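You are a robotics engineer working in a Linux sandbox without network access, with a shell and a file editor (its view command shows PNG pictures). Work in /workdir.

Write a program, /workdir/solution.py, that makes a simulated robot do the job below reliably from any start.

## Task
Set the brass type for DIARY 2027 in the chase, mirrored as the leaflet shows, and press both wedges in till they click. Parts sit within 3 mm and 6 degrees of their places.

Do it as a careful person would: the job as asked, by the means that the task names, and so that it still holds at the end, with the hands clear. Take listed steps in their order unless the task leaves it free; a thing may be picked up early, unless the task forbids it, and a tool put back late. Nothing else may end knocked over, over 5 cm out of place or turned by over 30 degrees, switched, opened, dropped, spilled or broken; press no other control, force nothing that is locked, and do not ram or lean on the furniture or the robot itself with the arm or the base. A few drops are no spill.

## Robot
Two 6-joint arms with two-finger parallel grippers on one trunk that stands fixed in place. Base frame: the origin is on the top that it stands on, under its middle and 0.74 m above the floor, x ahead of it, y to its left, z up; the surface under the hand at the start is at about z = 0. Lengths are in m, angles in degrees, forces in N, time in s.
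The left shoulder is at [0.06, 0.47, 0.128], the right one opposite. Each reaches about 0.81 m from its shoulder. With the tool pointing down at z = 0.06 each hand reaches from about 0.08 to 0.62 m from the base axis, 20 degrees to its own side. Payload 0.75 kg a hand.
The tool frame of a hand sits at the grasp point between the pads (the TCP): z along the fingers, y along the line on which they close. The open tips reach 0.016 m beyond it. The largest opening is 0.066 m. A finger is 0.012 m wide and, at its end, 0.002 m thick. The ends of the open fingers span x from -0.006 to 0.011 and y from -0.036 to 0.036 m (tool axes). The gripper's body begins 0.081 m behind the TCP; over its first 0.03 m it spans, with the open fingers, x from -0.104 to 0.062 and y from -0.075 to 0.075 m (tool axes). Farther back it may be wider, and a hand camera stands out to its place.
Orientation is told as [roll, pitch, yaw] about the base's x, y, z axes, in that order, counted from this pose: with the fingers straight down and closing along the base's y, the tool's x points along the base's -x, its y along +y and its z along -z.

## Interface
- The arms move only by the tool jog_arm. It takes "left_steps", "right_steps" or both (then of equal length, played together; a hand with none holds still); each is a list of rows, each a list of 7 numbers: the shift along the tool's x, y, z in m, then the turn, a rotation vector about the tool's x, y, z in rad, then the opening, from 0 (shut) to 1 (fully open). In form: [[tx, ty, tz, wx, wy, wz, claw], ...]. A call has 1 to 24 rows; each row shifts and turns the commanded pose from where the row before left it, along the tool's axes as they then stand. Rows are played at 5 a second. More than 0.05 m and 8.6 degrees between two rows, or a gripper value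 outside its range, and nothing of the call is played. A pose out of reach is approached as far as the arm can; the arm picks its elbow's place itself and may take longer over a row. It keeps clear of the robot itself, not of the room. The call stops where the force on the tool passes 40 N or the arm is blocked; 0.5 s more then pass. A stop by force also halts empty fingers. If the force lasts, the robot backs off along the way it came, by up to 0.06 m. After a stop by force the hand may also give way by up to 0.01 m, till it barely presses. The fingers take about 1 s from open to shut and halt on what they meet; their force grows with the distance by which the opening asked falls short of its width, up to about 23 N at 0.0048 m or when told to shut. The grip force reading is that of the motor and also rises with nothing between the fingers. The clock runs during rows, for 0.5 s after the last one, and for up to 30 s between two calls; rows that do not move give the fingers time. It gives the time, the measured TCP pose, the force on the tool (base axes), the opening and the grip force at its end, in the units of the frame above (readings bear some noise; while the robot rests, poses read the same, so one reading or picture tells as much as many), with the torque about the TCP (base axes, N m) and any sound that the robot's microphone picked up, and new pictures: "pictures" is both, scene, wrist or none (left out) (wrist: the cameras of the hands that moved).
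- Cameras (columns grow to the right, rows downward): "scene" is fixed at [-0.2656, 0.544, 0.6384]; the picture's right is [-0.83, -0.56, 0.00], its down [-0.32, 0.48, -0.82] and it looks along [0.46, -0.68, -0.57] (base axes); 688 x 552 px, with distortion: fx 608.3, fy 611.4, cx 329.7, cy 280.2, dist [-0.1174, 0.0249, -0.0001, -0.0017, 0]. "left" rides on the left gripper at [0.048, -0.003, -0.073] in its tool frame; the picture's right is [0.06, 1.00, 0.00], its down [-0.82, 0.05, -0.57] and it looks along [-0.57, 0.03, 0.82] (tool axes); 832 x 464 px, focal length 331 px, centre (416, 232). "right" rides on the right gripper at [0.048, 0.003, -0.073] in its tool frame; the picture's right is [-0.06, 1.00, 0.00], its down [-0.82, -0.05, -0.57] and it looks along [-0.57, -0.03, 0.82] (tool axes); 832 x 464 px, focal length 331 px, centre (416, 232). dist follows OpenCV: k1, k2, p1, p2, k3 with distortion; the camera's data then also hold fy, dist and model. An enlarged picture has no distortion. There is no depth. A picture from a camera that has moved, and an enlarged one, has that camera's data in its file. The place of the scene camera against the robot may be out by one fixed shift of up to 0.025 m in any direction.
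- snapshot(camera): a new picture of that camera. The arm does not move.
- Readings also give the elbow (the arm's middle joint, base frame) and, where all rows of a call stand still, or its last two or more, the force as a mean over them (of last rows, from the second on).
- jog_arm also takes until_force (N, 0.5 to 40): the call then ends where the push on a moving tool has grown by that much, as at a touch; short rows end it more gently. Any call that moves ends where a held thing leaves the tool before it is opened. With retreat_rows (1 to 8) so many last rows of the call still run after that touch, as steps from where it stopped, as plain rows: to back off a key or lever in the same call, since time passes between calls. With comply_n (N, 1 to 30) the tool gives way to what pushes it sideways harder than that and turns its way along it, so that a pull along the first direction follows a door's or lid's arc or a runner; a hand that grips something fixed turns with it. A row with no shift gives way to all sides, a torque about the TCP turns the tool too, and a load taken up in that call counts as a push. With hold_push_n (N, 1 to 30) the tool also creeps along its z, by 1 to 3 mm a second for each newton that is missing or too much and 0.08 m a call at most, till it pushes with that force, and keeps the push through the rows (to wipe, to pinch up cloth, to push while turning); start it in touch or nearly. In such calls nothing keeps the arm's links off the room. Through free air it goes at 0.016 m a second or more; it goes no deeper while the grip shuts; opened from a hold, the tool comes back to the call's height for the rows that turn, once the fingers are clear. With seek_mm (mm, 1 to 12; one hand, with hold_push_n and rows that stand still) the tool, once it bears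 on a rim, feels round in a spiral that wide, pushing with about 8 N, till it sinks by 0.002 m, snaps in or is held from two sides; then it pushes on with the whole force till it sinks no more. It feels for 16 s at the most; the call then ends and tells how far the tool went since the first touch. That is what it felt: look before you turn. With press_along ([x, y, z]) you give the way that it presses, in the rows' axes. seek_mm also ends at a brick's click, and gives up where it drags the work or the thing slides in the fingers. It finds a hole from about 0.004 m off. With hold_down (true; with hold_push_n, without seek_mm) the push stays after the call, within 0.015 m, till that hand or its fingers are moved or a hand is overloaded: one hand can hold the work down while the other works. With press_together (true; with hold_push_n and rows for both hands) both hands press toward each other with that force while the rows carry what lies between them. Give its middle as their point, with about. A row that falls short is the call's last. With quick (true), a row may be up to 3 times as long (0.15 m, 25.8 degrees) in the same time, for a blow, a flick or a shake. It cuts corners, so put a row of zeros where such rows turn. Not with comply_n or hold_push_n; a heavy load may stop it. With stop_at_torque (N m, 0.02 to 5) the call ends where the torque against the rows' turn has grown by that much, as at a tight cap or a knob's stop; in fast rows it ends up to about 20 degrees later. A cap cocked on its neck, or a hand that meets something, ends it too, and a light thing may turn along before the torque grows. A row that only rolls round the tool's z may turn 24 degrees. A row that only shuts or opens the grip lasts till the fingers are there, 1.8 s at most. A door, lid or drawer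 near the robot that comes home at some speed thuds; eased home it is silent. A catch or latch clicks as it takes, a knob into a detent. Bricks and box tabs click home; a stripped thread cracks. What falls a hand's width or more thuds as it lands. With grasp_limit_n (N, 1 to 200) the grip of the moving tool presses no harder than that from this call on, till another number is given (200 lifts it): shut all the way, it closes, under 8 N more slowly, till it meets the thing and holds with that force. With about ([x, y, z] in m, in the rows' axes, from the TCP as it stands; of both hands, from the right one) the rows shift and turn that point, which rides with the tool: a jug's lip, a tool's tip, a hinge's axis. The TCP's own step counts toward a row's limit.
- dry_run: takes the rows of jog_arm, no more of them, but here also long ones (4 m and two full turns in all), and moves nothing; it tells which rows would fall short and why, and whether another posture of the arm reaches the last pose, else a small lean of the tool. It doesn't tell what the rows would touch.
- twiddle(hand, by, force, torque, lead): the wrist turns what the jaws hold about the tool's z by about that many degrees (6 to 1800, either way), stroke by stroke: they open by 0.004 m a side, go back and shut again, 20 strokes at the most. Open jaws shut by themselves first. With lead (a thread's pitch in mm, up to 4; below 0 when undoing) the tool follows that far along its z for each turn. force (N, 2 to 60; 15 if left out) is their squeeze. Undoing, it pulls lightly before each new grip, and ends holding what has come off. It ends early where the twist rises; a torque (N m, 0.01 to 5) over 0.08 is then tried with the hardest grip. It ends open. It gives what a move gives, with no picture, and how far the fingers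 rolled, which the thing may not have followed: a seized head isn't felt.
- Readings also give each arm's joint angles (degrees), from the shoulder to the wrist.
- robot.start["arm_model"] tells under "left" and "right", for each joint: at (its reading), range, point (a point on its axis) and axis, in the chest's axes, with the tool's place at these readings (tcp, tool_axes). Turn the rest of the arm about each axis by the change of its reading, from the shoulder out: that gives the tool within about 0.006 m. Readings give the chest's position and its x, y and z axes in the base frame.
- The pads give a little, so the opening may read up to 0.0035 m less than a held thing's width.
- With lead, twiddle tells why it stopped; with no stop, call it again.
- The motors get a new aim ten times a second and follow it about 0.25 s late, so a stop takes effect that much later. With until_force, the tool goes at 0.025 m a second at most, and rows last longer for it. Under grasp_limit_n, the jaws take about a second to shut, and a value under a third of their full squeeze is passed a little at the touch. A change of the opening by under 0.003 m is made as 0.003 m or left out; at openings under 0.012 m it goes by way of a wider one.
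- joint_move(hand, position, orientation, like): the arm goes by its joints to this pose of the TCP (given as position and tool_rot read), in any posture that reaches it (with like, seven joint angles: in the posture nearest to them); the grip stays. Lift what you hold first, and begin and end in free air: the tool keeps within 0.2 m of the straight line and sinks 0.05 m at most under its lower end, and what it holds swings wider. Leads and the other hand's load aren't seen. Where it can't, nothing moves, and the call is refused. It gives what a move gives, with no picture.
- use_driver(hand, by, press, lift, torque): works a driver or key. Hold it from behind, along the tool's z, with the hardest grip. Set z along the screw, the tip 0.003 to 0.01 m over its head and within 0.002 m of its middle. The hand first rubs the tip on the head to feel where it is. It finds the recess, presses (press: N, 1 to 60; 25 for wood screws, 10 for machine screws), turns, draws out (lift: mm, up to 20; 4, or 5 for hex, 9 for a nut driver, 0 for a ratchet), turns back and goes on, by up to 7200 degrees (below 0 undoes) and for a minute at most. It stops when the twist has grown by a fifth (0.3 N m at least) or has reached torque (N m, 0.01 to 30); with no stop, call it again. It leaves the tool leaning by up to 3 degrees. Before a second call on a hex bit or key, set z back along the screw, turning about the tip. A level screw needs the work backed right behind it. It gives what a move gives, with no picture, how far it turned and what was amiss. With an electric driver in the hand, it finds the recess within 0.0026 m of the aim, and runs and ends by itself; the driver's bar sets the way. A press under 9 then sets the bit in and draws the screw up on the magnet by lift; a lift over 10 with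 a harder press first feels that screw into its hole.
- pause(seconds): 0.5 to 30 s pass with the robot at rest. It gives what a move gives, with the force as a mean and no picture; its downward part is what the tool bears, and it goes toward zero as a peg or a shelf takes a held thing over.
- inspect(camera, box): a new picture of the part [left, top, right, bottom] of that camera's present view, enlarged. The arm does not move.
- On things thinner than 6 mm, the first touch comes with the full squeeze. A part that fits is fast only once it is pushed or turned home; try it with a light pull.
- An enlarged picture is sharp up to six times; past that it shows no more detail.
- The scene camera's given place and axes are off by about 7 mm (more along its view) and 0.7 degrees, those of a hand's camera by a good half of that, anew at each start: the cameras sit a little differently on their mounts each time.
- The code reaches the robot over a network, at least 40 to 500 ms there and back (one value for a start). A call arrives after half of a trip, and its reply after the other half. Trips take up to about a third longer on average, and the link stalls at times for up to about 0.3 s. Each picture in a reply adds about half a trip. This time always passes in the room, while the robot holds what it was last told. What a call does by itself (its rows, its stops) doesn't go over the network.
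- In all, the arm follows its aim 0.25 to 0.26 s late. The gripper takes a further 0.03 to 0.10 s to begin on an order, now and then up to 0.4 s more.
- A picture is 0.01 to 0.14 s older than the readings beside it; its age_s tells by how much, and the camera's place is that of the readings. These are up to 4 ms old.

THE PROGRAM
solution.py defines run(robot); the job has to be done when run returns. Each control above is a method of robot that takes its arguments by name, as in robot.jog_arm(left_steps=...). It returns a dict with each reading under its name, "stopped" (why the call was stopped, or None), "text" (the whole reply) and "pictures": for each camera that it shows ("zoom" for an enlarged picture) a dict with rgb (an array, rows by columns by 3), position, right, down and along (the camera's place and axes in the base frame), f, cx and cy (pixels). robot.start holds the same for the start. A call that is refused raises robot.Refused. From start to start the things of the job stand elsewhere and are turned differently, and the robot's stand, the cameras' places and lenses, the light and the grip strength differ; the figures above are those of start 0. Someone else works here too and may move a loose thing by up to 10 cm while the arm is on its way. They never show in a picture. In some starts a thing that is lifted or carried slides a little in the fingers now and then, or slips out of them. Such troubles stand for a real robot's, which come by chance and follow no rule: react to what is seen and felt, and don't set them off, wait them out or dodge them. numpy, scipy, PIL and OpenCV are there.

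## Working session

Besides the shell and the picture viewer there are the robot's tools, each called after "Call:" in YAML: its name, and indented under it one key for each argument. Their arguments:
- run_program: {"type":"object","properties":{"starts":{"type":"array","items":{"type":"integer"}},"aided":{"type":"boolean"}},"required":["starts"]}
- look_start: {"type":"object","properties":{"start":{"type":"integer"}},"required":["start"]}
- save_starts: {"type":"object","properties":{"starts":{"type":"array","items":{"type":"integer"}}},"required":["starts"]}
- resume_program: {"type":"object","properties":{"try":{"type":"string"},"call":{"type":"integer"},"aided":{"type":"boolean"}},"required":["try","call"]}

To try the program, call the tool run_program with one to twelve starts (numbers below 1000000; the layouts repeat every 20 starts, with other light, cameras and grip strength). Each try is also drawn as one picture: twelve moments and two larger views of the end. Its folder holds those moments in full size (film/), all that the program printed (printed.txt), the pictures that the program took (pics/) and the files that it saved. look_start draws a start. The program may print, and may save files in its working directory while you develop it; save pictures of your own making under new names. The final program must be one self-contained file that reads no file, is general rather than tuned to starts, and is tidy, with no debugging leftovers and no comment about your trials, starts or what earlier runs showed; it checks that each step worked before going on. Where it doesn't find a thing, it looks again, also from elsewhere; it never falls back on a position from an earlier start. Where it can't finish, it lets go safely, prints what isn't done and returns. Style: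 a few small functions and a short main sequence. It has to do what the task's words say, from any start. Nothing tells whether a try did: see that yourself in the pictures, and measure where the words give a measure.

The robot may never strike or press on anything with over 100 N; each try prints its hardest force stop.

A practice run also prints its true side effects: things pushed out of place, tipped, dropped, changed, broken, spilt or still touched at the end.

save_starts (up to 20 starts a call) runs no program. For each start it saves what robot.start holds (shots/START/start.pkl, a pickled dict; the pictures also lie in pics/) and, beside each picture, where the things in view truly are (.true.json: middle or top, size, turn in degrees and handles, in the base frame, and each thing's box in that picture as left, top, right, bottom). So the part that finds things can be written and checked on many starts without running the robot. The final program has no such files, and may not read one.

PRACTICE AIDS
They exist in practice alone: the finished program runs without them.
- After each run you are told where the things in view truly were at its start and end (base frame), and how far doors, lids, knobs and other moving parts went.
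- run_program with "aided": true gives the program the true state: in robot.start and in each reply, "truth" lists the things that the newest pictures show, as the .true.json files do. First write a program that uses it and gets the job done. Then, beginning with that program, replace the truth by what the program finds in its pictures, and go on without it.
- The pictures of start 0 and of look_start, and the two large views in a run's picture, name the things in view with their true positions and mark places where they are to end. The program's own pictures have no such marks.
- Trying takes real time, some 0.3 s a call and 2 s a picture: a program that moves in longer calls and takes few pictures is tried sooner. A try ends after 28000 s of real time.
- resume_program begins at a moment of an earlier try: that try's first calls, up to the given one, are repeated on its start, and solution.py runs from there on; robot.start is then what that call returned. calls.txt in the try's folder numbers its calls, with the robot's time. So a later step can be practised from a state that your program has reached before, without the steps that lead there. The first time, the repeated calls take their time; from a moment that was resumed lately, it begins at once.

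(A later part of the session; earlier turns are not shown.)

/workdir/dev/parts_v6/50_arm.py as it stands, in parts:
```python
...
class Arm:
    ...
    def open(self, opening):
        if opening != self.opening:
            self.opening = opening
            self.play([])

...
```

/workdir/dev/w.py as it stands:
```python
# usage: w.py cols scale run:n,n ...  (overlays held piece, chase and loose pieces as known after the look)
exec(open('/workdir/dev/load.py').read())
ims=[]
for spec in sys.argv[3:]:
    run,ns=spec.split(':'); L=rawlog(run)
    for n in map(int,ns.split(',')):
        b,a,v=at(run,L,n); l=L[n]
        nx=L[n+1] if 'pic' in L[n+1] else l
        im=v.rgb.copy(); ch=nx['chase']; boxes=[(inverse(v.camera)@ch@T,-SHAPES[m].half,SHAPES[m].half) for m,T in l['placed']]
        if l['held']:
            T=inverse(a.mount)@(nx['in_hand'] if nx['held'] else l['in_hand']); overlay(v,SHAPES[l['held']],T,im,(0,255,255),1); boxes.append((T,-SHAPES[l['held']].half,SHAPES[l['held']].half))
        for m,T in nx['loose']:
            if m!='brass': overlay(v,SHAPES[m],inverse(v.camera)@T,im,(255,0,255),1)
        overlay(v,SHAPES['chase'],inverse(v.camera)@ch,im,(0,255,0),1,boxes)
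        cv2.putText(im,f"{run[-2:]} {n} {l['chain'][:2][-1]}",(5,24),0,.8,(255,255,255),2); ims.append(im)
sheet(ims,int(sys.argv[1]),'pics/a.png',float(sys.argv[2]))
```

Call:
run_program:
  starts: [76,77,78,79,82,83,84,85,87,88,92,93]

```text
start 76: the program ran to its end; ended at 1099 s after 562 calls; force stops 0; side effects: none; picture: runs/027_start76/film.png
truly, at the start (base frame, m): type chase middle [0.21, 0.115, 0.01], turned -162.0 degrees; type letter d middle [0.336, 0.173, 0.012], turned 83.0 degrees; type letter i middle [0.512, 0.354, 0.012], turned 3.0 degrees; type letter a middle [0.322, 0.434, 0.02], turned 102.0 degrees; type letter r middle [0.425, 0.148, 0.012], turned -168.0 degrees; type letter y middle [0.337, 0.052, 0.012], turned -163.0 degrees; type figure two middle [0.218, -0.237, 0.012], turned -49.0 degrees; type figure nought middle [0.38, 0.093, 0.012], turned 179.0 degrees; type figure two middle [0.24, -0.067, 0.012], turned 37.0 degrees; type figure seven middle [0.573, -0.222, 0.012], turned -129.0 degrees; blank quad middle [0.406, -0.027, 0.018], turned -99.0 degrees; locking wedge middle [0.501, 0.158, 0.007], turned -169.0 degrees; locking wedge middle [0.414, 0.031, 0.007], turned -76.0 degrees; type figure six middle [0.337, -0.066, 0.02], turned -90.0 degrees; figure galley middle [0.375, -0.13, 0.007], turned -90.0 degrees; type letter e middle [0.399, 0.36, 0.02], turned -96.0 degrees
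truly, at the end (base frame, m): type chase middle [0.21, 0.115, 0.01], turned -162.0 degrees; type letter d middle [0.175, 0.08, 0.022], turned -162.0 degrees; type letter i middle [0.19, 0.084, 0.022], turned -162.0 degrees; type letter a middle [0.206, 0.09, 0.022], turned -162.0 degrees; type letter r middle [0.225, 0.096, 0.022], turned -162.0 degrees; type letter y middle [0.245, 0.103, 0.022], turned -162.0 degrees; type figure two middle [0.159, 0.123, 0.022], turned -162.0 degrees; type figure nought middle [0.176, 0.129, 0.022], turned 18.0 degrees; type figure seven middle [0.209, 0.139, 0.022], turned -162.0 degrees; blank quad middle [0.229, 0.146, 0.02], turned 18.0 degrees; locking wedge middle [0.247, 0.152, 0.023], turned 18.0 degrees; locking wedge middle [0.262, 0.108, 0.023], turned 18.0 degrees; type letter p middle [0.347, 0.475, 0.02], turned -94.0 degrees; letter galley middle [0.375, 0.39, 0.007], turned -97.0 degrees; type letter e middle [0.399, 0.36, 0.02], turned -96.0 degrees; figure galley middle [0.375, -0.13, 0.007], turned -90.0 degrees
Trouble: the A does not lie as it did
placed 12 clicks [2, 0]

start 77: the program ran to its end; ended at 1111 s after 539 calls; force stops 0; side effects: none; picture: runs/027_start77/film.png
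truly, at the start (base frame, m): type chase middle [0.241, -0.034, 0.01], turned -93.0 degrees; type letter d middle [0.131, 0.099, 0.012], turned -19.0 degrees; type letter i middle [0.458, 0.287, 0.012], turned 85.0 degrees; type letter a middle [0.451, 0.181, 0.012], turned 45.0 degrees; type letter r middle [0.326, -0.044, 0.012], turned -157.0 degrees; type letter y middle [0.506, 0.228, 0.012], turned 108.0 degrees; type figure two middle [0.408, -0.1, 0.012], turned 120.0 degrees; type figure nought middle [0.123, -0.149, 0.012], turned -102.0 degrees; type figure two middle [0.217, -0.212, 0.012], turned 41.0 degrees; type figure seven middle [0.493, -0.324, 0.012], turned -4.0 degrees; blank quad middle [0.24, -0.324, 0.015], turned -84.0 degrees; locking wedge middle [0.088, -0.006, 0.007], turned 83.0 degrees; locking wedge middle [0.384, -0.039, 0.007], turned -42.0 degrees; type letter e middle [0.353, 0.183, 0.02], turned -89.0 degrees; type figure six middle [0.287, -0.216, 0.02], turned -90.0 degrees; letter galley middle [0.325, 0.21, 0.007], turned -90.0 degrees
truly, at the end (base frame, m): type chase middle [0.241, -0.034, 0.01], turned -93.0 degrees; type letter d middle [0.263, -0.08, 0.022], turned -93.0 degrees; type letter i middle [0.263, -0.064, 0.022], turned -93.0 degrees; type letter a middle [0.264, -0.048, 0.022], turned -93.0 degrees; type letter r middle [0.265, -0.027, 0.022], turned -93.0 degrees; type letter y middle [0.266, -0.006, 0.022], turned -92.0 degrees; type figure two middle [0.218, -0.044, 0.022], turned -93.0 degrees; type figure nought middle [0.217, -0.062, 0.022], turned -93.0 degrees; type figure two middle [0.216, -0.079, 0.022], turned -93.0 degrees; type figure seven middle [0.219, -0.026, 0.022], turned -93.0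 degrees; blank quad middle [0.22, -0.006, 0.02], turned -93.0 degrees; locking wedge middle [0.221, 0.014, 0.023], turned 87.0 degrees; locking wedge middle [0.267, 0.012, 0.023], turned 88.0 degrees; type letter p middle [0.287, 0.291, 0.02], turned -87.0 degrees; figure galley middle [0.325, -0.28, 0.007], turned -90.0 degrees; type figure six middle [0.287, -0.216, 0.02], turned -90.0 degrees
placed 12 clicks [1, 1]

start 78: the program ran to its end; ended at 933 s after 492 calls; force stops 0; side effects: none; picture: runs/027_start78/film.png
truly, at the start (base frame, m): type chase middle [0.255, 0.013, 0.01], turned 90.0 degrees; type letter d middle [0.405, 0.383, 0.012], turned 177.0 degrees; type letter i middle [0.469, 0.228, 0.012], turned -121.0 degrees; type letter a middle [0.423, 0.166, 0.012], turned 148.0 degrees; type letter r middle [0.21, 0.266, 0.02], turned 101.0 degrees; type letter y middle [0.339, 0.111, 0.012], turned 60.0 degrees; type figure two middle [0.44, 0.046, 0.012], turned -74.0 degrees; type figure nought middle [0.207, -0.316, 0.012], turned -114.0 degrees; type figure two middle [0.36, 0.031, 0.012], turned 174.0 degrees; type figure seven middle [0.289, -0.154, 0.016], turned 60.0 degrees; blank quad middle [0.375, -0.228, 0.018], turned 154.0 degrees; locking wedge middle [0.531, 0.332, 0.007], turned 89.0 degrees; locking wedge middle [0.233, -0.138, 0.007], turned 95.0 degrees; type figure six middle [0.342, -0.188, 0.02], turned -86.0 degrees; type letter e middle [0.312, 0.257, 0.02], turned -95.0 degrees; figure galley middle [0.384, -0.25, 0.007], turned -86.0 degrees
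truly, at the end (base frame, m): type chase middle [0.255, 0.014, 0.01], turned 90.0 degrees; type letter d middle [0.232, 0.058, 0.022], turned 90.0 degrees; type letter i middle [0.232, 0.042, 0.022], turned 90.0 degrees; type letter a middle [0.232, 0.026, 0.022], turned 90.0 degrees; type letter r middle [0.232, 0.005, 0.022], turned 90.0 degrees; type letter y middle [0.232, -0.016, 0.022], turned 90.0 degrees; type figure two middle [0.278, 0.024, 0.022], turned 90.0 degrees; type figure nought middle [0.278, 0.042, 0.022], turned 90.0 degrees; type figure two middle [0.278, 0.06, 0.022], turned 90.0 degrees; type figure seven middle [0.278, 0.007, 0.022], turned 90.0 degrees; blank quad middle [0.278, -0.014, 0.02], turned -90.0 degrees; locking wedge middle [0.232, -0.033, 0.023], turned 90.0 degrees; locking wedge middle [0.278, -0.033, 0.023], turned -89.0 degrees; type letter p middle [0.257, 0.371, 0.02], turned -93.0 degrees; letter galley middle [0.287, 0.286, 0.007], turned -96.0 degrees; type letter e middle [0.312, 0.257, 0.02], turned -95.0 degrees
placed 12 clicks [1, 1]

start 79: the program ran to its end; ended at 1270 s after 629 calls; force stops 0; side effects: none; picture: runs/027_start79/film.png
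truly, at the start (base frame, m): type chase middle [0.26, 0.039, 0.01], turned -91.0 degrees; type letter d middle [0.254, 0.144, 0.012], turned -34.0 degrees; type letter i middle [0.192, 0.171, 0.012], turned -23.0 degrees; type letter a middle [0.175, 0.339, 0.012], turned 88.0 degrees; type letter r middle [0.182, 0.267, 0.012], turned 32.0 degrees; type letter y middle [0.437, 0.16, 0.012], turned 36.0 degrees; type figure two middle [0.14, -0.273, 0.012], turned -102.0 degrees; type figure nought middle [0.16, -0.023, 0.012], turned -15.0 degrees; type figure two middle [0.204, -0.247, 0.02], turned -154.0 degrees; type figure seven middle [0.355, 0.103, 0.012], turned -92.0 degrees; blank quad middle [0.435, -0.153, 0.01], turned 21.0 degrees; locking wedge middle [0.411, -0.095, 0.007], turned 117.0 degrees; locking wedge middle [0.366, 0.01, 0.007], turned -169.0 degrees; type letter e middle [0.353, 0.283, 0.02], turned -89.0 degrees; type figure six middle [0.239, -0.166, 0.02], turned -106.0 degrees; letter galley middle [0.325, 0.31, 0.007], turned -90.0 degrees
truly, at the end (base frame, m): type chase middle [0.26, 0.039, 0.01], turned -91.0 degrees; type letter d middle [0.282, -0.006, 0.022], turned -91.0 degrees; type letter i middle [0.283, 0.01, 0.022], turned -91.0 degrees; type letter a middle [0.283, 0.026, 0.022], turned -91.0 degrees; type letter r middle [0.283, 0.047, 0.022], turned -91.0 degrees; type letter y middle [0.284, 0.068, 0.022], turned -91.0 degrees; type figure two middle [0.236, -0.007, 0.022], turned -91.0 degrees; type figure nought middle [0.237, 0.011, 0.022], turned 89.0 degrees; type figure two middle [0.237, 0.029, 0.022], turned -92.0 degrees; type figure seven middle [0.237, 0.046, 0.022], turned -92.0 degrees; blank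 quad middle [0.238, 0.067, 0.02], turned 89.0 degrees; locking wedge middle [0.238, 0.087, 0.023], turned 90.0 degrees; locking wedge middle [0.284, 0.086, 0.023], turned 89.0 degrees; type letter p middle [0.287, 0.391, 0.02], turned -87.0 degrees; letter galley middle [0.325, 0.31, 0.007], turned -90.0 degrees; type letter e middle [0.353, 0.283, 0.02], turned -89.0 degrees
Trouble: the I does not sit in its place
Trouble: the I does not lie as it did
Trouble: the 7 does not lie as it did
placed 12 clicks [2, 0]

start 82: the program ran to its end; ended at 1247 s after 535 calls; force stops 0; side effects: none; picture: runs/027_start82/film.png
truly, at the start (base frame, m): type chase middle [0.254, 0.128, 0.01], turned -88.0 degrees; type letter d middle [0.216, 0.51, 0.012], turned -43.0 degrees; type letter i middle [0.361, 0.447, 0.02], turned -121.0 degrees; type letter a middle [0.378, 0.518, 0.012], turned -41.0 degrees; type letter r middle [0.551, 0.4, 0.012], turned -152.0 degrees; type letter y middle [0.363, 0.398, 0.02], turned 83.0 degrees; type figure two middle [0.452, 0.027, 0.012], turned 149.0 degrees; type figure nought middle [0.241, 0.0, 0.016], turned 42.0 degrees; type figure two middle [0.449, -0.031, 0.012], turned 129.0 degrees; type figure seven middle [0.16, -0.083, 0.012], turned -152.0 degrees; blank quad middle [0.327, -0.032, 0.018], turned -172.0 degrees; locking wedge middle [0.42, 0.086, 0.007], turned -145.0 degrees; locking wedge middle [0.36, 0.112, 0.007], turned -13.0 degrees; type figure six middle [0.284, -0.046, 0.02], turned -98.0 degrees; figure galley middle [0.313, -0.114, 0.007], turned -98.0 degrees; type letter e middle [0.341, 0.321, 0.02], turned -91.0 degrees
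truly, at the end (base frame, m): type chase middle [0.254, 0.128, 0.01], turned -88.0 degrees; type letter d middle [0.279, 0.085, 0.022], turned -88.0 degrees; type letter i middle [0.279, 0.101, 0.022], turned 92.0 degrees; type letter a middle [0.277, 0.116, 0.022], turned -88.0 degrees; type letter r middle [0.277, 0.137, 0.022], turned -88.0 degrees; type letter y middle [0.276, 0.158, 0.022], turned -88.0 degrees; type figure two middle [0.233, 0.081, 0.022], turned -88.0 degrees; type figure nought middle [0.232, 0.098, 0.022], turned -88.0 degrees; type figure two middle [0.232, 0.116, 0.022], turned -88.0 degrees; type figure seven middle [0.231, 0.133, 0.022], turned -88.0 degrees; blank quad middle [0.23, 0.155, 0.02], turned -88.0 degrees; locking wedge middle [0.229, 0.174, 0.023], turned 92.0 degrees; locking wedge middle [0.275, 0.176, 0.023], turned 92.0 degrees; type letter p middle [0.28, 0.431, 0.02], turned -90.0 degrees; letter galley middle [0.314, 0.349, 0.007], turned -93.0 degrees; type letter e middle [0.341, 0.321, 0.02], turned -91.0 degrees
placed 12 clicks [2, 0]

start 83: the program ran to its end; ended at 1382 s after 593 calls; force stops 0; side effects: none; picture: runs/027_start83/film.png
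truly, at the start (base frame, m): type chase middle [0.236, 0.064, 0.01], turned -75.0 degrees; type letter d middle [0.409, 0.027, 0.012], turned 176.0 degrees; type letter i middle [0.097, 0.08, 0.012], turned -121.0 degrees; type letter a middle [0.297, 0.226, 0.02], turned -172.0 degrees; type letter r middle [0.073, 0.346, 0.012], turned -179.0 degrees; type letter y middle [0.371, 0.238, 0.02], turned -2.0 degrees; type figure two middle [0.449, -0.051, 0.012], turned 98.0 degrees; type figure nought middle [0.192, -0.073, 0.012], turned 58.0 degrees; type figure two middle [0.348, -0.361, 0.012], turned -32.0 degrees; type figure seven middle [0.332, -0.282, 0.02], turned -104.0 degrees; blank quad middle [0.446, -0.137, 0.01], turned -84.0 degrees; locking wedge middle [0.452, 0.302, 0.007], turned 10.0 degrees; locking wedge middle [0.367, 0.119, 0.007], turned -57.0 degrees; type letter e middle [0.35, 0.274, 0.02], turned -90.0 degrees; letter galley middle [0.323, 0.302, 0.007], turned -91.0 degrees; type figure six middle [0.287, -0.116, 0.02], turned -90.0 degrees
truly, at the end (base frame, m): type chase middle [0.237, 0.062, 0.01], turned -75.0 degrees; type letter d middle [0.27, 0.026, 0.022], turned -75.0 degrees; type letter i middle [0.266, 0.041, 0.022], turned 105.0 degrees; type letter a middle [0.262, 0.057, 0.022], turned -75.0 degrees; type letter r middle [0.257, 0.077, 0.022], turned -75.0 degrees; type letter y middle [0.252, 0.097, 0.022], turned -75.0 degrees; type figure two middle [0.217, 0.046, 0.022], turned -75.0 degrees; type figure nought middle [0.222, 0.029, 0.022], turned 105.0 degrees; type figure two middle [0.226, 0.012, 0.022], turned -75.0 degrees; type figure seven middle [0.212, 0.063, 0.022], turned -75.0 degrees;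 blank quad middle [0.207, 0.083, 0.02], turned -75.0 degrees; locking wedge middle [0.202, 0.102, 0.023], turned -76.0 degrees; locking wedge middle [0.247, 0.114, 0.023], turned -76.0 degrees; type letter p middle [0.287, 0.384, 0.02], turned -89.0 degrees; letter galley middle [0.323, 0.302, 0.007], turned -91.0 degrees; type letter e middle [0.35, 0.274, 0.02], turned -90.0 degrees
Trouble: the left arm did not get there: out of reach
Trouble: the wedge does not lie as it did
placed 12 clicks [2, 0]

start 84: the program ran to its end; ended at 985 s after 515 calls; force stops 0; side effects: none; picture: runs/027_start84/film.png
truly, at the start (base frame, m): type chase middle [0.158, 0.027, 0.01], turned 164.0 degrees; type letter d middle [0.224, 0.138, 0.012], turned 85.0 degrees; type letter i middle [0.185, 0.172, 0.012], turned 160.0 degrees; type letter a middle [0.139, 0.231, 0.012], turned -120.0 degrees; type letter r middle [0.24, 0.245, 0.02], turned 153.0 degrees; type letter y middle [0.284, 0.145, 0.012], turned -84.0 degrees; type figure two middle [0.137, -0.111, 0.012], turned 161.0 degrees; type figure nought middle [0.291, -0.155, 0.02], turned 113.0 degrees; type figure two middle [0.35, 0.144, 0.012], turned -84.0 degrees; type figure seven middle [0.289, -0.001, 0.012], turned -173.0 degrees; blank quad middle [0.387, 0.029, 0.01], turned 72.0 degrees; locking wedge middle [0.286, 0.071, 0.007], turned -107.0 degrees; locking wedge middle [0.402, -0.137, 0.007], turned 71.0 degrees; type figure six middle [0.237, -0.116, 0.02], turned -90.0 degrees; figure galley middle [0.275, -0.18, 0.007], turned -90.0 degrees; leaflet middle [0.547, 0.129, 0.133], turned -92.0 degrees
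truly, at the end (base frame, m): type chase middle [0.158, 0.027, 0.01], turned 164.0 degrees; type letter d middle [0.109, 0.018, 0.022], turned 164.0 degrees; type letter i middle [0.124, 0.013, 0.022], turned 164.0 degrees; type letter a middle [0.14, 0.008, 0.022], turned 164.0 degrees; type letter r middle [0.16, 0.003, 0.022], turned 164.0 degrees; type letter y middle [0.179, -0.003, 0.022], turned 164.0 degrees; type figure two middle [0.12, 0.062, 0.022], turned 164.0 degrees; type figure nought middle [0.137, 0.057, 0.022], turned -16.0 degrees; type figure two middle [0.154, 0.052, 0.022], turned 164.0 degrees; type figure seven middle [0.171, 0.048, 0.022], turned 164.0 degrees; blank quad middle [0.191, 0.042, 0.02], turned 164.0 degrees; locking wedge middle [0.209, 0.036, 0.023], turned 163.0 degrees; locking wedge middle [0.197, -0.008, 0.023], turned -16.0 degrees; type letter p middle [0.237, 0.412, 0.02], turned -74.0 degrees; letter galley middle [0.293, 0.342, 0.007], turned -77.0 degrees; type letter e middle [0.326, 0.322, 0.02], turned -76.0 degrees
Trouble: the D does not lie as it did
placed 12 clicks [1, 1]

start 85: the program ran to its end; ended at 1572 s after 705 calls; force stops 0; side effects: none; picture: runs/027_start85/film.png
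truly, at the start (base frame, m): type chase middle [0.31, 0.015, 0.01], turned -90.0 degrees; type letter d middle [0.18, 0.046, 0.012], turned 35.0 degrees; type letter i middle [0.328, 0.402, 0.02], turned 38.0 degrees; type letter a middle [0.383, 0.131, 0.012], turned 104.0 degrees; type letter r middle [0.488, -0.019, 0.012], turned 25.0 degrees; type letter y middle [0.406, 0.007, 0.012], turned 86.0 degrees; type figure two middle [0.16, -0.064, 0.012], turned -81.0 degrees; type figure nought middle [0.498, -0.264, 0.012], turned -25.0 degrees; type figure two middle [0.436, -0.055, 0.012], turned 15.0 degrees; type figure seven middle [0.169, -0.127, 0.012], turned 152.0 degrees; blank quad middle [0.416, -0.189, 0.018], turned -76.0 degrees; locking wedge middle [0.468, 0.05, 0.007], turned 45.0 degrees; locking wedge middle [0.49, -0.161, 0.007], turned -110.0 degrees; type figure six middle [0.337, -0.166, 0.02], turned -90.0 degrees; figure galley middle [0.375, -0.23, 0.007], turned -90.0 degrees; type letter e middle [0.342, 0.275, 0.02], turned -93.0 degrees
truly, at the end (base frame, m): type chase middle [0.31, 0.015, 0.01], turned -90.0 degrees; type letter d middle [0.333, -0.029, 0.022], turned -90.0 degrees; type letter i middle [0.333, -0.013, 0.022], turned 90.0 degrees; type letter a middle [0.333, 0.003, 0.022], turned -90.0 degrees; type letter r middle [0.333, 0.024, 0.022], turned -90.0 degrees; type letter y middle [0.333, 0.044, 0.022], turned -90.0 degrees; type figure two middle [0.287, -0.031, 0.022], turned -90.0 degrees; type figure nought middle [0.287, -0.013, 0.022], turned 90.0 degrees; type figure two middle [0.287, 0.004, 0.022], turned -90.0 degrees; type figure seven middle [0.287, 0.022, 0.022], turned -90.0 degrees; blank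 quad middle [0.287, 0.042, 0.02], turned -90.0 degrees; locking wedge middle [0.333, 0.062, 0.023], turned -89.0 degrees; locking wedge middle [0.287, 0.062, 0.023], turned 89.0 degrees; type letter p middle [0.284, 0.388, 0.02], turned -92.0 degrees; letter galley middle [0.316, 0.304, 0.007], turned -95.0 degrees; type letter e middle [0.342, 0.275, 0.02], turned -93.0 degrees
Trouble: the wedge does not go into its slot
placed 12 clicks [2, 0]

start 87: the program ran to its end; ended at 1011 s after 528 calls; force stops 0; side effects: none; picture: runs/027_start87/film.png
truly, at the start (base frame, m): type chase middle [0.198, -0.095, 0.01], turned -94.0 degrees; type letter d middle [0.376, -0.001, 0.012], turned -173.0 degrees; type letter i middle [0.299, -0.002, 0.012], turned 74.0 degrees; type letter a middle [0.105, 0.013, 0.012], turned 27.0 degrees; type letter r middle [0.34, -0.143, 0.012], turned -139.0 degrees; type letter y middle [0.165, 0.114, 0.012], turned 21.0 degrees; type figure two middle [0.089, -0.156, 0.012], turned -53.0 degrees; type figure nought middle [0.234, -0.458, 0.012], turned -65.0 degrees; type figure two middle [0.043, -0.341, 0.012], turned 28.0 degrees; type figure seven middle [0.031, -0.193, 0.012], turned 174.0 degrees; blank quad middle [0.365, -0.508, 0.01], turned 21.0 degrees; locking wedge middle [0.394, 0.078, 0.007], turned -83.0 degrees; locking wedge middle [0.4, -0.122, 0.007], turned 40.0 degrees; figure galley middle [0.294, -0.322, 0.007], turned -95.0 degrees; type figure six middle [0.261, -0.255, 0.02], turned -95.0 degrees; letter galley middle [0.275, 0.16, 0.007], turned -90.0 degrees
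truly, at the end (base frame, m): type chase middle [0.198, -0.096, 0.01], turned -94.0 degrees; type letter d middle [0.218, -0.141, 0.022], turned -94.0 degrees; type letter i middle [0.219, -0.125, 0.022], turned 86.0 degrees; type letter a middle [0.22, -0.109, 0.022], turned -94.0 degrees; type letter r middle [0.222, -0.088, 0.022], turned -94.0 degrees; type letter y middle [0.224, -0.068, 0.022], turned -94.0 degrees; type figure two middle [0.171, -0.139, 0.022], turned -94.0 degrees; type figure nought middle [0.173, -0.122, 0.022], turned 86.0 degrees; type figure two middle [0.174, -0.104, 0.022], turned -94.0 degrees; type figure seven middle [0.176, -0.087, 0.022], turned -94.0 degrees; blank quad middle [0.177, -0.066, 0.02], turned 86.0 degrees; locking wedge middle [0.225, -0.05, 0.023], turned 85.0 degrees; locking wedge middle [0.179, -0.047, 0.023], turned 86.0 degrees; figure galley middle [0.294, -0.322, 0.007], turned -95.0 degrees; type figure six middle [0.261, -0.255, 0.02], turned -95.0 degrees; type letter p middle [0.237, 0.241, 0.02], turned -87.0 degrees
Trouble: the right arm did not get there: out of reach
placed 12 clicks [1, 1]

start 88: the program ran to its end; ended at 1027 s after 525 calls; force stops 0; side effects: none; picture: runs/027_start88/film.png
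truly, at the start (base frame, m): type chase middle [0.168, 0.085, 0.01], turned 26.0 degrees; type letter d middle [0.44, 0.005, 0.012], turned -128.0 degrees; type letter i middle [0.427, 0.204, 0.006], turned 13.0 degrees; type letter a middle [0.351, 0.225, 0.02], turned -9.0 degrees; type letter y middle [0.565, 0.289, 0.012], turned 120.0 degrees; type figure two middle [0.463, -0.046, 0.012], turned -15.0 degrees; type figure nought middle [0.228, -0.184, 0.02], turned -98.0 degrees; type figure two middle [0.308, 0.0, 0.012], turned -63.0 degrees; type figure seven middle [0.425, -0.213, 0.012], turned 138.0 degrees; blank quad middle [0.275, -0.218, 0.018], turned -54.0 degrees; locking wedge middle [0.156, 0.224, 0.007], turned -40.0 degrees; locking wedge middle [0.305, 0.145, 0.007], turned -145.0 degrees; type letter e middle [0.353, 0.283, 0.02], turned -89.0 degrees; letter galley middle [0.325, 0.31, 0.007], turned -90.0 degrees; type figure six middle [0.226, -0.139, 0.02], turned -74.0 degrees; type letter p middle [0.287, 0.391, 0.02], turned -87.0 degrees
truly, at the end (base frame, m): type chase middle [0.168, 0.085, 0.01], turned 26.0 degrees; type letter d middle [0.197, 0.125, 0.022], turned 26.0 degrees; type letter i middle [0.183, 0.118, 0.022], turned -154.0 degrees; type letter a middle [0.168, 0.111, 0.022], turned 26.0 degrees; type letter r middle [0.15, 0.102, 0.022], turned 26.0 degrees; type letter y middle [0.131, 0.093, 0.022], turned 26.0 degrees; type figure two middle [0.187, 0.069, 0.022], turned 26.0 degrees; type figure nought middle [0.203, 0.077, 0.022], turned 26.0 degrees; type figure two middle [0.219, 0.084, 0.022], turned 26.0 degrees; type figure seven middle [0.171, 0.061, 0.022], turned 26.0 degrees; blank quad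 middle [0.153, 0.052, 0.02], turned 27.0 degrees; locking wedge middle [0.135, 0.044, 0.023], turned 26.0 degrees; locking wedge middle [0.115, 0.085, 0.023], turned 26.0 degrees; type letter p middle [0.287, 0.391, 0.02], turned -87.0 degrees; letter galley middle [0.325, 0.31, 0.007], turned -90.0 degrees; type letter e middle [0.353, 0.283, 0.02], turned -89.0 degrees
Trouble: the left arm did not get there: stopped in row 8 (left hand): the held thing left the tool; the commanded pose is now the measured one
placed 12 clicks [2, 0]

start 92: the program ran to its end; ended at 1125 s after 498 calls; force stops 0; side effects: none; picture: runs/027_start92/film.png
truly, at the start (base frame, m): type chase middle [0.369, -0.009, 0.01], turned 9.0 degrees; type letter d middle [0.223, 0.273, 0.012], turned -168.0 degrees; type letter i middle [0.347, 0.083, 0.012], turned 28.0 degrees; type letter a middle [0.187, 0.149, 0.012], turned -26.0 degrees; type letter r middle [0.431, 0.105, 0.012], turned -77.0 degrees; type letter y middle [0.5, 0.392, 0.012], turned -117.0 degrees; type figure two middle [0.465, -0.118, 0.012], turned 125.0 degrees; type figure nought middle [0.153, -0.052, 0.012], turned 76.0 degrees; type figure two middle [0.488, -0.279, 0.012], turned 111.0 degrees; type figure seven middle [0.205, 0.009, 0.012], turned -3.0 degrees; blank quad middle [0.344, -0.421, 0.01], turned -35.0 degrees; locking wedge middle [0.25, -0.024, 0.007], turned -5.0 degrees; locking wedge middle [0.492, 0.144, 0.007], turned 170.0 degrees; type figure six middle [0.338, -0.162, 0.02], turned -82.0 degrees; figure galley middle [0.385, -0.22, 0.007], turned -82.0 degrees; type letter e middle [0.403, 0.233, 0.02], turned -89.0 degrees
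truly, at the end (base frame, m): type chase middle [0.369, -0.009, 0.01], turned 9.0 degrees; type letter d middle [0.408, 0.021, 0.022], turned 9.0 degrees; type letter i middle [0.392, 0.019, 0.022], turned 9.0 degrees; type letter a middle [0.377, 0.016, 0.022], turned 9.0 degrees; type letter r middle [0.356, 0.013, 0.022], turned 9.0 degrees; type letter y middle [0.335, 0.009, 0.022], turned 9.0 degrees; type figure two middle [0.383, -0.03, 0.022], turned 9.0 degrees; type figure nought middle [0.4, -0.027, 0.022], turned -171.0 degrees; type figure two middle [0.417, -0.024, 0.022], turned 9.0 degrees; type figure seven middle [0.365, -0.033, 0.022], turned 9.0 degrees; blank quad middle [0.345, -0.036, 0.02], turned 9.0 degrees; locking wedge middle [0.318, 0.006, 0.023], turned -171.0 degrees; locking wedge middle [0.325, -0.039, 0.023], turned -171.0 degrees; type letter p middle [0.337, 0.341, 0.02], turned -87.0 degrees; letter galley middle [0.375, 0.26, 0.007], turned -90.0 degrees; type letter e middle [0.403, 0.233, 0.02], turned -89.0 degrees
Trouble: the A does not lie as it did
placed 12 clicks [1, 1]

start 93: the program ran to its end; ended at 1134 s after 505 calls; force stops 0; side effects: none; picture: runs/027_start93/film.png
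truly, at the start (base frame, m): type chase middle [0.184, -0.01, 0.01], turned 158.0 degrees; type letter d middle [0.094, 0.142, 0.012], turned 162.0 degrees; type letter i middle [0.183, 0.09, 0.012], turned 174.0 degrees; type letter a middle [0.372, -0.068, 0.012], turned 67.0 degrees; type letter r middle [0.435, 0.177, 0.012], turned -14.0 degrees; type letter y middle [0.29, 0.113, 0.02], turned -118.0 degrees; type figure two middle [0.313, -0.266, 0.02], turned 42.0 degrees; type figure nought middle [0.287, -0.376, 0.02], turned -145.0 degrees; type figure two middle [0.333, 0.009, 0.012], turned -92.0 degrees; type figure seven middle [0.477, -0.243, 0.012], turned 160.0 degrees; blank quad middle [0.194, -0.116, 0.01], turned -112.0 degrees; locking wedge middle [0.146, 0.178, 0.007], turned 22.0 degrees; locking wedge middle [0.065, -0.113, 0.007], turned 67.0 degrees; figure galley middle [0.325, -0.28, 0.007], turned -90.0 degrees; type figure six middle [0.287, -0.216, 0.02], turned -90.0 degrees; type letter p middle [0.287, 0.291, 0.02], turned -87.0 degrees
truly, at the end (base frame, m): type chase middle [0.184, -0.01, 0.01], turned 158.0 degrees; type letter d middle [0.135, -0.015, 0.022], turned 158.0 degrees; type letter i middle [0.15, -0.021, 0.022], turned 158.0 degrees; type letter a middle [0.165, -0.027, 0.022], turned 158.0 degrees; type letter r middle [0.184, -0.035, 0.022], turned 158.0 degrees; type letter y middle [0.203, -0.042, 0.022], turned 158.0 degrees; type figure two middle [0.151, 0.028, 0.022], turned 158.0 degrees; type figure nought middle [0.167, 0.022, 0.022], turned 158.0 degrees; type figure two middle [0.184, 0.015, 0.022], turned 158.0 degrees; type figure seven middle [0.2, 0.009, 0.022], turned 158.0 degrees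; blank quad middle [0.219, 0.001, 0.02], turned -22.0 degrees; locking wedge middle [0.237, -0.007, 0.023], turned 158.0 degrees; locking wedge middle [0.22, -0.049, 0.023], turned -22.0 degrees; type letter p middle [0.287, 0.291, 0.02], turned -87.0 degrees; figure galley middle [0.325, -0.28, 0.007], turned -90.0 degrees; type figure six middle [0.287, -0.216, 0.02], turned -90.0 degrees
Trouble: the A does not lie as it did
placed 12 clicks [1, 1]
```

```bash
cd /workdir && ls runs/027_start76/film; for s in 79 85 83 87; do echo == $s; grep -B22 -A6 -m1 "TROUBLE" runs/027_start$s/notes.txt | grep -v "^   held" | cut -c1-210; done
```

```text
00_0s.png
01_48s.png
02_82s.png
03_133s.png
04_195s.png
05_284s.png
06_355s.png
07_492s.png
08_676s.png
09_886s.png
10_986s.png
11_1099s.png
== 79
I left [188.6 171.2  12.5  -0.2  -0.  -22.3] seat [-0. -0. -1.] 317
   hover 40 0.47 [ 0.4  0.3 -0.3  0.1 -0.1 -0.3]
   gripped 0.0243 [-0.7 -0.  -0.3  0.   0.   0. ]
   chase 42 0.54 83 [ 0.08  0.31  0.11 -0.06 -0.04  0.1 ]
   chase 43 0.48 70 [ 0.05 -0.37  0.2  -0.05  0.01  0.03]
   chase 44 0.43 62 [ 0.17  0.04 -0.08 -0.04 -0.01  0.07]
   error [-0.29  0.32  0.06  0.19  0.09  0.04]
   lower -1 [4.  9.7] [-0.1 -2.   9.1 -9.1  0.1  0. ] [-0.32  0.5   1.85]
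   lower -1 [-2.   9.7] [ 0.4  1.5  9.  -9.1  0.2  0. ] [-4.96  5.59 -0.57]
   lower -1 [-0.7  5. ] [ 1.2  0.7  4.8 -6.6 -0.1 -0. ] [ 2.09 -5.23 -0.55]
   lower -1 [0. 1.] [-0.1  0.1  0.8 -0.2 -0.3 -0. ] [ 2.4  -5.3  -0.82]
   chase 45 0.43 43 [-0.04 -0.01  0.27 -0.05  0.08 -0.08]
   home [-0.5  0.1  0.4 -0.  -0.   0. ] [-2.98  6.29  0.18]
   chase 46 0.51 83 [-0.08 -0.1  -0.21  0.21 -0.09 -0.15]
   placed 46 I 0.46 [  3.1   0.1   1.   -1.  -16.1   0.3]
   chase 47 0.55 98 [-0.13  0.25 -0.12  0.01  0.02 -0.03]
   placed 47 I 0.57 [  2.7   1.8   0.6   7.4 -13.6   1.2]
TROUBLE the I does not sit in its place 359 269
   chase 48 0.61 183 [ 0.39 -0.14 -0.2  -0.17  0.02  0.14]
I left [280.7   8.6  21.8   7.4 -13.4 -90.6] seat [ 0.13 -0.15 -0.98] 365
   hover 49 0.47 [-1.3  2.7  0.3 13.5  7.3 -1. ]
TROUBLE the I does not lie as it did 373 269
   chase 50 0.6 183 [-0.18  0.45 -0.02  0.    0.    0.02]
   chase 51 0.6 136 [-0.16 -0.35  0.32  0.15 -0.04 -0.02]
== 85
   lower -1 [-2.   9.7] [-0.5  3.8 11.2 -9.1  0.3  0.3] [-2.97 -3.16  0.65]
   lower -1 [-0.7  5. ] [-1.1  3.4 10.4 -6.1  0.7  0.2] [3.34 3.47 0.79]
   chase 154 0.28 37 [ 0.09  0.31 -0.56 -0.07  0.06 -0.13]
   chase 155 0.19 8 [-0.14 -0.25  0.34  0.04 -0.08  0.15]
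   chase 156 0.24 14 [-0.07 -0.11  0.59  0.08 -0.05  0.01]
   error [-0.39 -0.35  0.07  0.26  0.18 -0.03]
   lower -1 [4.  9.7] [-0.9 -1.2 10.2 -9.2  0.   0.2] [-2.44 -2.48  0.92]
   lower -1 [-2.   9.7] [-0.8  3.5 10.7 -8.9  0.   0.3] [-3.16 -2.93  0.78]
   lower -1 [-0.7  5. ] [-1.9  3.5 10.6 -6.1  0.5 -0.2] [2.21 1.66 1.06]
   chase 157 0.27 37 [ 0.16 -0.22 -0.56 -0.08  0.02  0.04]
   chase 158 0.0 9 [-0.17 -0.37  0.22  0.03 -0.06  0.13]
   chase 159 0.23 16 [-0.22  0.01  0.54  0.07 -0.01  0.01]
   error [-0.09 -0.1  -0.42  0.03 -0.19  0.05]
   lower -1 [4.  9.7] [-0.7 -2.3 10.1 -8.9  0.2  0. ] [0.63 0.37 1.18]
   lower -1 [-2.   9.7] [-0.9  3.5 10.5 -9.   0.1 -0.1] [-3.15 -3.6   0.79]
   lower -1 [-0.7  5. ] [-1.6  3.6 10.5 -5.9  0.7 -0.3] [3.67 3.35 0.76]
TROUBLE the wedge does not go into its slot 815 1223
   chase 161 0.36 156 [ 0.37 -0.26 -0.35 -0.06 -0.09 -0.12]
   examine wedge 163 [23.4 13.6  9.7  4.2  2.5] [0.53 0.38 0.33 0.26 0.24] [462.2  52.1   6.7 -99.4  89.8 125.1]
   chase 164 0.39 66 [0.5  0.39 0.51 0.01 0.07 0.25]
   chase 165 0.35 62 [ 0.32 -0.25  0.2  -0.   -0.04  0.03]
   closed 0.023 21 [1.2 1.3 0.9 0.1 0.1 0.1] [-3.55  7.14  0.54]
== 83
   hover 48 0.5 [-0.1  0.6  1.   0.  -0.1  0.1]
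   gripped 0.0247 [0.6 0.  0.4 0.  0.  0. ]
   chase 50 0.45 82 [ 0.11 -0.03  0.38 -0.16  0.18  0.05]
   chase 51 0.46 71 [ 0.   -0.18  0.16  0.01 -0.13 -0.03]
   chase 52 0.43 59 [-0.02 -0.03 -0.22  0.05  0.18 -0.06]
   error [-0.02 -0.26  0.52  0.19  0.    0.08]
   lower -1 [4.  9.7] [ 0.4 -2.   9.7 -8.8 -0.   0.2] [-0.01 -0.55  0.73]
   lower -1 [-2.   9.7] [ 0.3  1.9  9.6 -9.2 -0.2  0.1] [-3.84  4.16 -0.83]
   lower -1 [-0.7  5. ] [-0.1  0.9  5.1 -6.3 -0.3  0. ] [ 2.81 -4.73 -1.91]
   lower -1 [0. 1.] [ 0.4 -0.4  2.7 -0.2 -0.2  0.3] [ 2.86 -4.7  -1.42]
   chase 53 0.54 38 [-0.15  0.07  0.32 -0.06  0.07  0.01]
   home [-0.4  0.4  1.1  0.2 -0.1  0.1] [-1.87  6.   -0.35]
   chase 54 0.45 91 [ 0.13 -0.1  -0.81  0.04 -0.28  0.07]
   placed 54 A 0.51 [-0.7  0.2  1.6 -0.2  0.4 -0.1]
   examine R 56 [33.8] [0.49] [  78.3  345.7   11.9    0.1    0.  -179.8]
R left [  78.3  345.7   11.9    0.1    0.  -179.8] stop [-0.    0.17 -0.98] 464
   hover 57 0.48 [-0.1  0.2  0.2  0.2  0.1 -0.1]
TROUBLE the left arm did not get there: out of reach 476 288
   chase 58 0.45 175 [-0.05  0.32  0.15  0.05  0.14 -0.18]
   examine R 60 [30.2] [0.42] [  78.4  345.6   12.1    0.2   -0.1 -179.6]
R left [  78.4  345.6   12.1    0.2   -0.1 -179.6] stop [-0.    0.42 -0.91] 503
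   hover 61 0.51 [-0.2  0.5 -0.1 -0.1 -0.1 -0.2]
   gripped 0.0203 [-0.4  0.   0.2  0.  -0.  -0. ]
== 87
   gripped 0.0246 [-0.2  0.   0.5  0.   0.   0. ]
   chase 86 0.41 82 [ 0.16  0.11 -0.1   0.09 -0.07  0.02]
   chase 87 0.38 55 [ 0.12  0.14 -0.06 -0.02  0.    0.01]
   chase 88 0.36 43 [-0.22  0.05 -0.17 -0.07  0.16  0.01]
   error [-0.17 -0.13  0.5   0.28  0.24 -0.15]
   lower -1 [4.  9.7] [ 0.3 -2.2 10.5 -8.9  0.2 -0.1] [-0.02  0.68  0.92]
   lower -1 [4.  8.2] [-0.1 -2.2  8.9 -9.1  0.1 -0.1] [-1.67 -3.92  1.1 ]
   lower -1 [-2.   9.7] [ 0.9  1.7  9.4 -9.1  0.  -0. ] [-2.59 -3.6  -1.24]
   lower -1 [-0.7  5. ] [ 0.6  0.7  4.8 -6.3  0.1  0.1] [ 0.96  3.49 -1.25]
   lower -1 [0. 1.] [ 0.7 -0.2  0.9  0.1  0.   0.1] [ 1.76  3.88 -1.84]
   chase 89 0.38 36 [ 0.01  0.09  0.03  0.03 -0.01  0.08]
   home [ 0.6 -0.2  0.7 -0.  -0.1 -0.1] [ 2.    5.4  -2.08]
   chase 90 0.39 90 [ 0.04 -0.34  0.08  0.04 -0.19 -0.05]
   placed 90 0 0.58 [ 0.3 -0.1  0.5 -0.2 -0.1 -0.3]
   examine 2 92 [29.5] [0.46] [  49.9 -341.    11.8    0.    -0.2   27.6]
2 right [  49.9 -341.    11.8    0.    -0.2   27.6] stop [ 0.16 -0.3  -0.94] 581
   hover 93 0.54 [ 0.5  0.2  0.2 -0.1  0.2  0.1]
TROUBLE the right arm did not get there: out of reach 484 590
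   chase 94 0.44 155 [-0.02  0.32 -0.26 -0.07  0.13 -0.11]
   examine 2 96 [29.7] [0.47] [  50.2 -340.9   12.1   -0.    -0.1   27.7]
2 right [  50.2 -340.9   12.1   -0.    -0.1   27.7] stop [ 0.27 -0.51 -0.82] 611
   hover 97 0.51 [ 0.3 -0.2 -0.5 -0.1  0.  -0.2]
   gripped 0.0168 [-0.4  0.   0.1  0.  -0.  -0. ]
```

View /workdir/runs/027_start76/film.png

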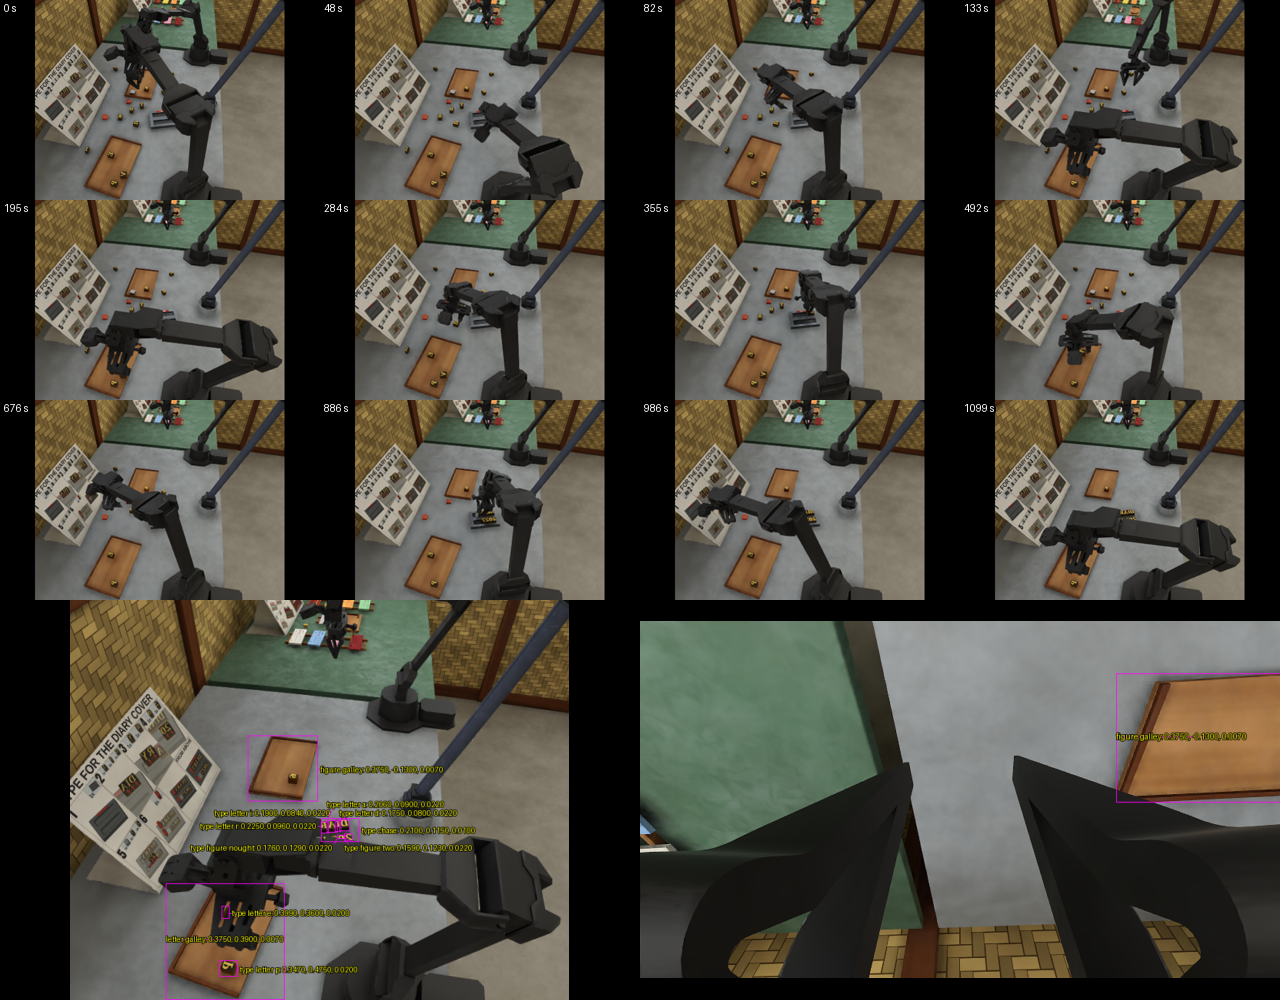

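```bash
cd /workdir && n=$(python -c "
import pickle;L=pickle.load(open('runs/027_start76/log.pkl','rb'));print(len(L)-3)") && python dev/w.py 2 0.9 027_start76:$n 027_start79:45,46,47 027_start85:156,159; grep -B48 -m1 TROUBLE runs/027_start85/notes.txt | head -30 | cut -c1-150;  grep -A36 -m1 TROUBLE runs/027_start85/notes.txt | tail -28 | cut -c1-150; grep -A32 -m1 TROUBLE runs/027_start79/notes.txt | grep -v "   chase"| cut -c1-150
```

```text
   lower 1 [-0.7  5. ] [ 0.3 -1.1  6.4  6.3 -0.2 -0.4] [-1.8  -6.28 -1.03]
   lower 1 [0. 1.] [ 0.  -0.5  1.3 -0.1  0.   0.2] [-2.63 -6.59 -0.54]
   held 140 0.66 0.66 32 [ 0.1  0.2 -0.1  0.1 -0.1  0.2] 0.0242
   chase 140 0.4 31 [ 0.06  0.1  -0.45 -0.    0.07  0.08]
   home [ 0.8 -0.3 -0.2 -0.   0.2 -0.1] [3.68 7.24 0.39]
   chase 141 0.4 70 [ 0.18 -0.35 -0.02 -0.   -0.22  0.09]
   placed 141 quad 0.58 [-0.1 -0.2  1.8 -0.3 -0.3  0.2]
   examine wedge 143 [21.8  9.   8.4  4.4  3.6] [0.5  0.32 0.31 0.28 0.25] [ 485.6 -160.     5.4    0.1   89.2   69.6]
wedge right [ 485.6 -160.     5.4    0.1   89.2   69.6] stop [ 0.    0.01 -1.  ] 1080
   hover 144 0.52 [ 0.   0.1  0.3 -0.3  0.1  0. ]
   gripped 0.0238 [ 0.7 -0.  -1.5  0.   0.   0. ]
   held 145 0.49 0.5 52 [-0.6 -0.1  0.2 -0.   0.6 -0.1] 0.0238
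   held 146 0.48 0.47 52 [ 0.  -0.   0.   0.  -0.1  0. ] 0.0238
   examine wedge 148 [24.1  9.2  8.4  3.8  3.7] [0.54 0.32 0.31 0.26 0.26] [461.7  51.1   6.2 -46.6  89.8 178.5]
wedge right [461.7  51.1   6.2 -46.6  89.8 178.5] seat [ 0.45  0.46 -0.77] 1134
   hover 149 0.58 [ 1.   0.5  0.5  0.5 -0.2  0.1]
   gripped 0.0238 [-0.  -0.   0.6  0.  -0.  -0. ]
   held 150 0.49 0.59 35 [ 1.3 -0.1 -1.1 -0.   0.8  0.1] 0.0238
   held 151 0.55 0.57 35 [-0.2 -0.   0.4  0.2 -0.5 -0.1] 0.0238
   chase 151 0.29 39 [-0.15  0.74 -0.21 -0.05  0.26  0.09]
   held 152 0.64 0.65 35 [-0.1  0.  -0.  -0.1 -0.2  0. ] 0.0238
   chase 152 0.0 0 [ 0.    0.    0.07  0.03 -0.05  0.  ]
   held 153 0.65 0.66 35 [ 0.   0.  -0.  -0.1 -0.  -0. ] 0.0238
   chase 153 0.33 14 [-0.3  -0.04  0.19  0.05 -0.05  0.11]
   error [-0.98 -0.01  0.26  0.22  0.17  0.17]
   lower -1 [4.  9.7] [ 0.2 -1.7 10.  -9.   0.3  0.1] [0.42 0.56 0.97]
   lower -1 [-2.   9.7] [-0.5  3.8 11.2 -9.1  0.3  0.3] [-2.97 -3.16  0.65]
   lower -1 [-0.7  5. ] [-1.1  3.4 10.4 -6.1  0.7  0.2] [3.34 3.47 0.79]
   held 154 0.59 0.59 35 [-0.1 -0.   0.2  0.2 -0.  -0.1] 0.0238
   chase 154 0.28 37 [ 0.09  0.31 -0.56 -0.07  0.06 -0.13]
   gripped 0.0238 [ 0.6 -0.  -0.5  0.  -0.  -0. ]
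   held 167 0.46 0.56 36 [ 1.6 -0.1 -0.8 -0.3  1.2  0.1] 0.0238
   held 168 0.54 0.55 35 [-0.1 -0.   0.3  0.1 -0.4 -0.1] 0.0238
   chase 168 0.29 35 [-1.07  0.38 -0.61  0.01  0.12 -0.1 ]
   held 169 0.6 0.6 36 [-0.1 -0.   0.1  0.  -0.3  0.1] 0.0238
   chase 169 0.0 0 [ 0.    0.    0.13  0.04 -0.08  0.  ]
   held 170 0.61 0.61 36 [ 0.  0. -0. -0.  0. -0.] 0.0238
   chase 170 0.25 18 [ 0.04 -0.22  0.14  0.05 -0.06 -0.03]
   error [ 0.74 -0.24 -0.15 -0.24  0.06  0.59]
   lower -1 [4.  9.7] [ 0.4 -1.7 10.6 -8.8 -0.1  0.2] [1.19 0.25 2.2 ]
   lower -1 [4.  8.2] [ 0.  -1.6 10.3 -8.8  0.1  0.2] [ 0.98 -0.21  2.96]
   lower -1 [4.  6.7] [-0.3 -1.2  9.8 -8.7  0.2  0.1] [ 0.76 -0.31  3.74]
   lower -1 [-2.   9.7] [ 0.1  2.7  9.3 -9.  -0.1 -0. ] [-2.87 -3.02  0.67]
   lower -1 [-0.7  5. ] [-0.5  2.   7.8 -6.2  0.3  0. ] [ 2.68  3.21 -0.27]
   lower -1 [-3.   9.7] [-0.6  2.8  9.4 -9.  -0.3  0.3] [-4.28 -3.68  1.  ]
   lower -1 [-0.7  5. ] [-1.1  2.2  7.4 -6.5  0.1  0.1] [2.04 1.41 0.89]
   lower -1 [-4.   9.7] [-1.2  2.9  8.9 -9.1 -0.2  0.2] [-4.77 -3.05  0.64]
   lower -1 [-0.7  5. ] [-0.7  2.2  7.8 -6.2  0.3 -0.1] [ 2.89  3.45 -0.54]
   held 171 0.56 0.56 35 [-0.1 -0.   0.1  0.  -0.1 -0.1] 0.0238
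   chase 171 0.31 36 [ 0.23  0.09 -0.46 -0.09 -0.01 -0.09]
   held 172 0.6 0.6 36 [ 0.   0.  -0.1 -0.1 -0.  -0. ] 0.0238
   chase 172 0.16 9 [-0.36  0.01  0.42  0.06 -0.03  0.15]
   held 173 0.6 0.61 36 [ 0.   0.  -0.  -0.   0.1 -0. ] 0.0238
   chase 173 0.26 15 [-0.27  0.07  0.5   0.07 -0.01  0.01]
   error [-0.45  0.13 -0.44 -0.11  0.08 -0.07]
   lower -1 [4.  9.7] [ 0.1 -2.6 10.4 -8.9  0.1  0.1] [-0.28 -0.9   2.83]
   lower -1 [4.  8.2] [-0.7 -1.5 10.1 -8.8  0.2  0.1] [-2.27 -2.78  1.12]
   lower -1 [-2.   9.7] [ 0.2  3.3 10.4 -8.9 -0.1  0.1] [-3.1  -3.27  0.37]
TROUBLE the I does not sit in its place 359 269
I left [280.7   8.6  21.8   7.4 -13.4 -90.6] seat [ 0.13 -0.15 -0.98] 365
   hover 49 0.47 [-1.3  2.7  0.3 13.5  7.3 -1. ]
TROUBLE the I does not lie as it did 373 269
   odd 51 0.07
   odd 52 0.31
   stayed 53 I 0.4
   examine I 54 [24.] [0.46] [279.1  10.1  21.8  -1.4  -5.4 -90.8]
I left [279.1  10.1  21.8  -1.4  -5.4 -90.8] seat [-0.03 -0.09 -1.  ] 390
   hover 55 0.44 [ 0.3  1.3  0.1  5.4 -1.5  0.1]
   gripped 0.0248 [0.2 0.  0.8 0.  0.  0. ]
   held 56 0.46 0.52 36 [ 0.1 -0.1 -0.3  0.5 -0.  -0.1] 0.0248
   held 57 0.45 0.52 36 [ 0.5  0.  -0.4 -0.1  1.3 -0. ] 0.0248
   held 58 0.52 0.52 36 [ 0.  0.  0. -0. -0. -0.] 0.0248
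   held 59 0.5 0.49 36 [ 0.  0. -0. -0.  0.  0.] 0.0248
   error [-0.17  0.3   0.22 -0.01  0.02 -0.08]
   lower -1 [4.  9.7] [ 0.1 -2.3  9.2 -9.1  0.  -0.1] [ 1.   -0.57  3.93]
   lower -1 [-2.   9.7] [-0.   1.8  7.9 -9.1  0.3 -0.3] [-4.66  4.92 -1.55]
   lower -1 [-0.7  5. ] [ 0.6  0.9  4.8 -6.6  0.2 -0.2] [ 2.56 -5.49 -0.94]
   lower -1 [0. 1.] [ 0.1 -0.   0.7 -0.1 -0.1  0.1] [ 2.3  -5.43 -1.06]
   held 60 0.48 0.49 36 [ 0.  -0.  -0.1  0.1  0.3  0. ] 0.0248
   home [-0.3  0.2  0.3  0.   0.4 -0.1] [-3.01  7.9   0.76]
   placed 61 I 0.42 [-0.3  0.3  1.  -0.  -0.1  0. ]
   examine A 63 [32.4] [0.49] [170.6 339.8  12.1   0.1  -0.   88.6]
```

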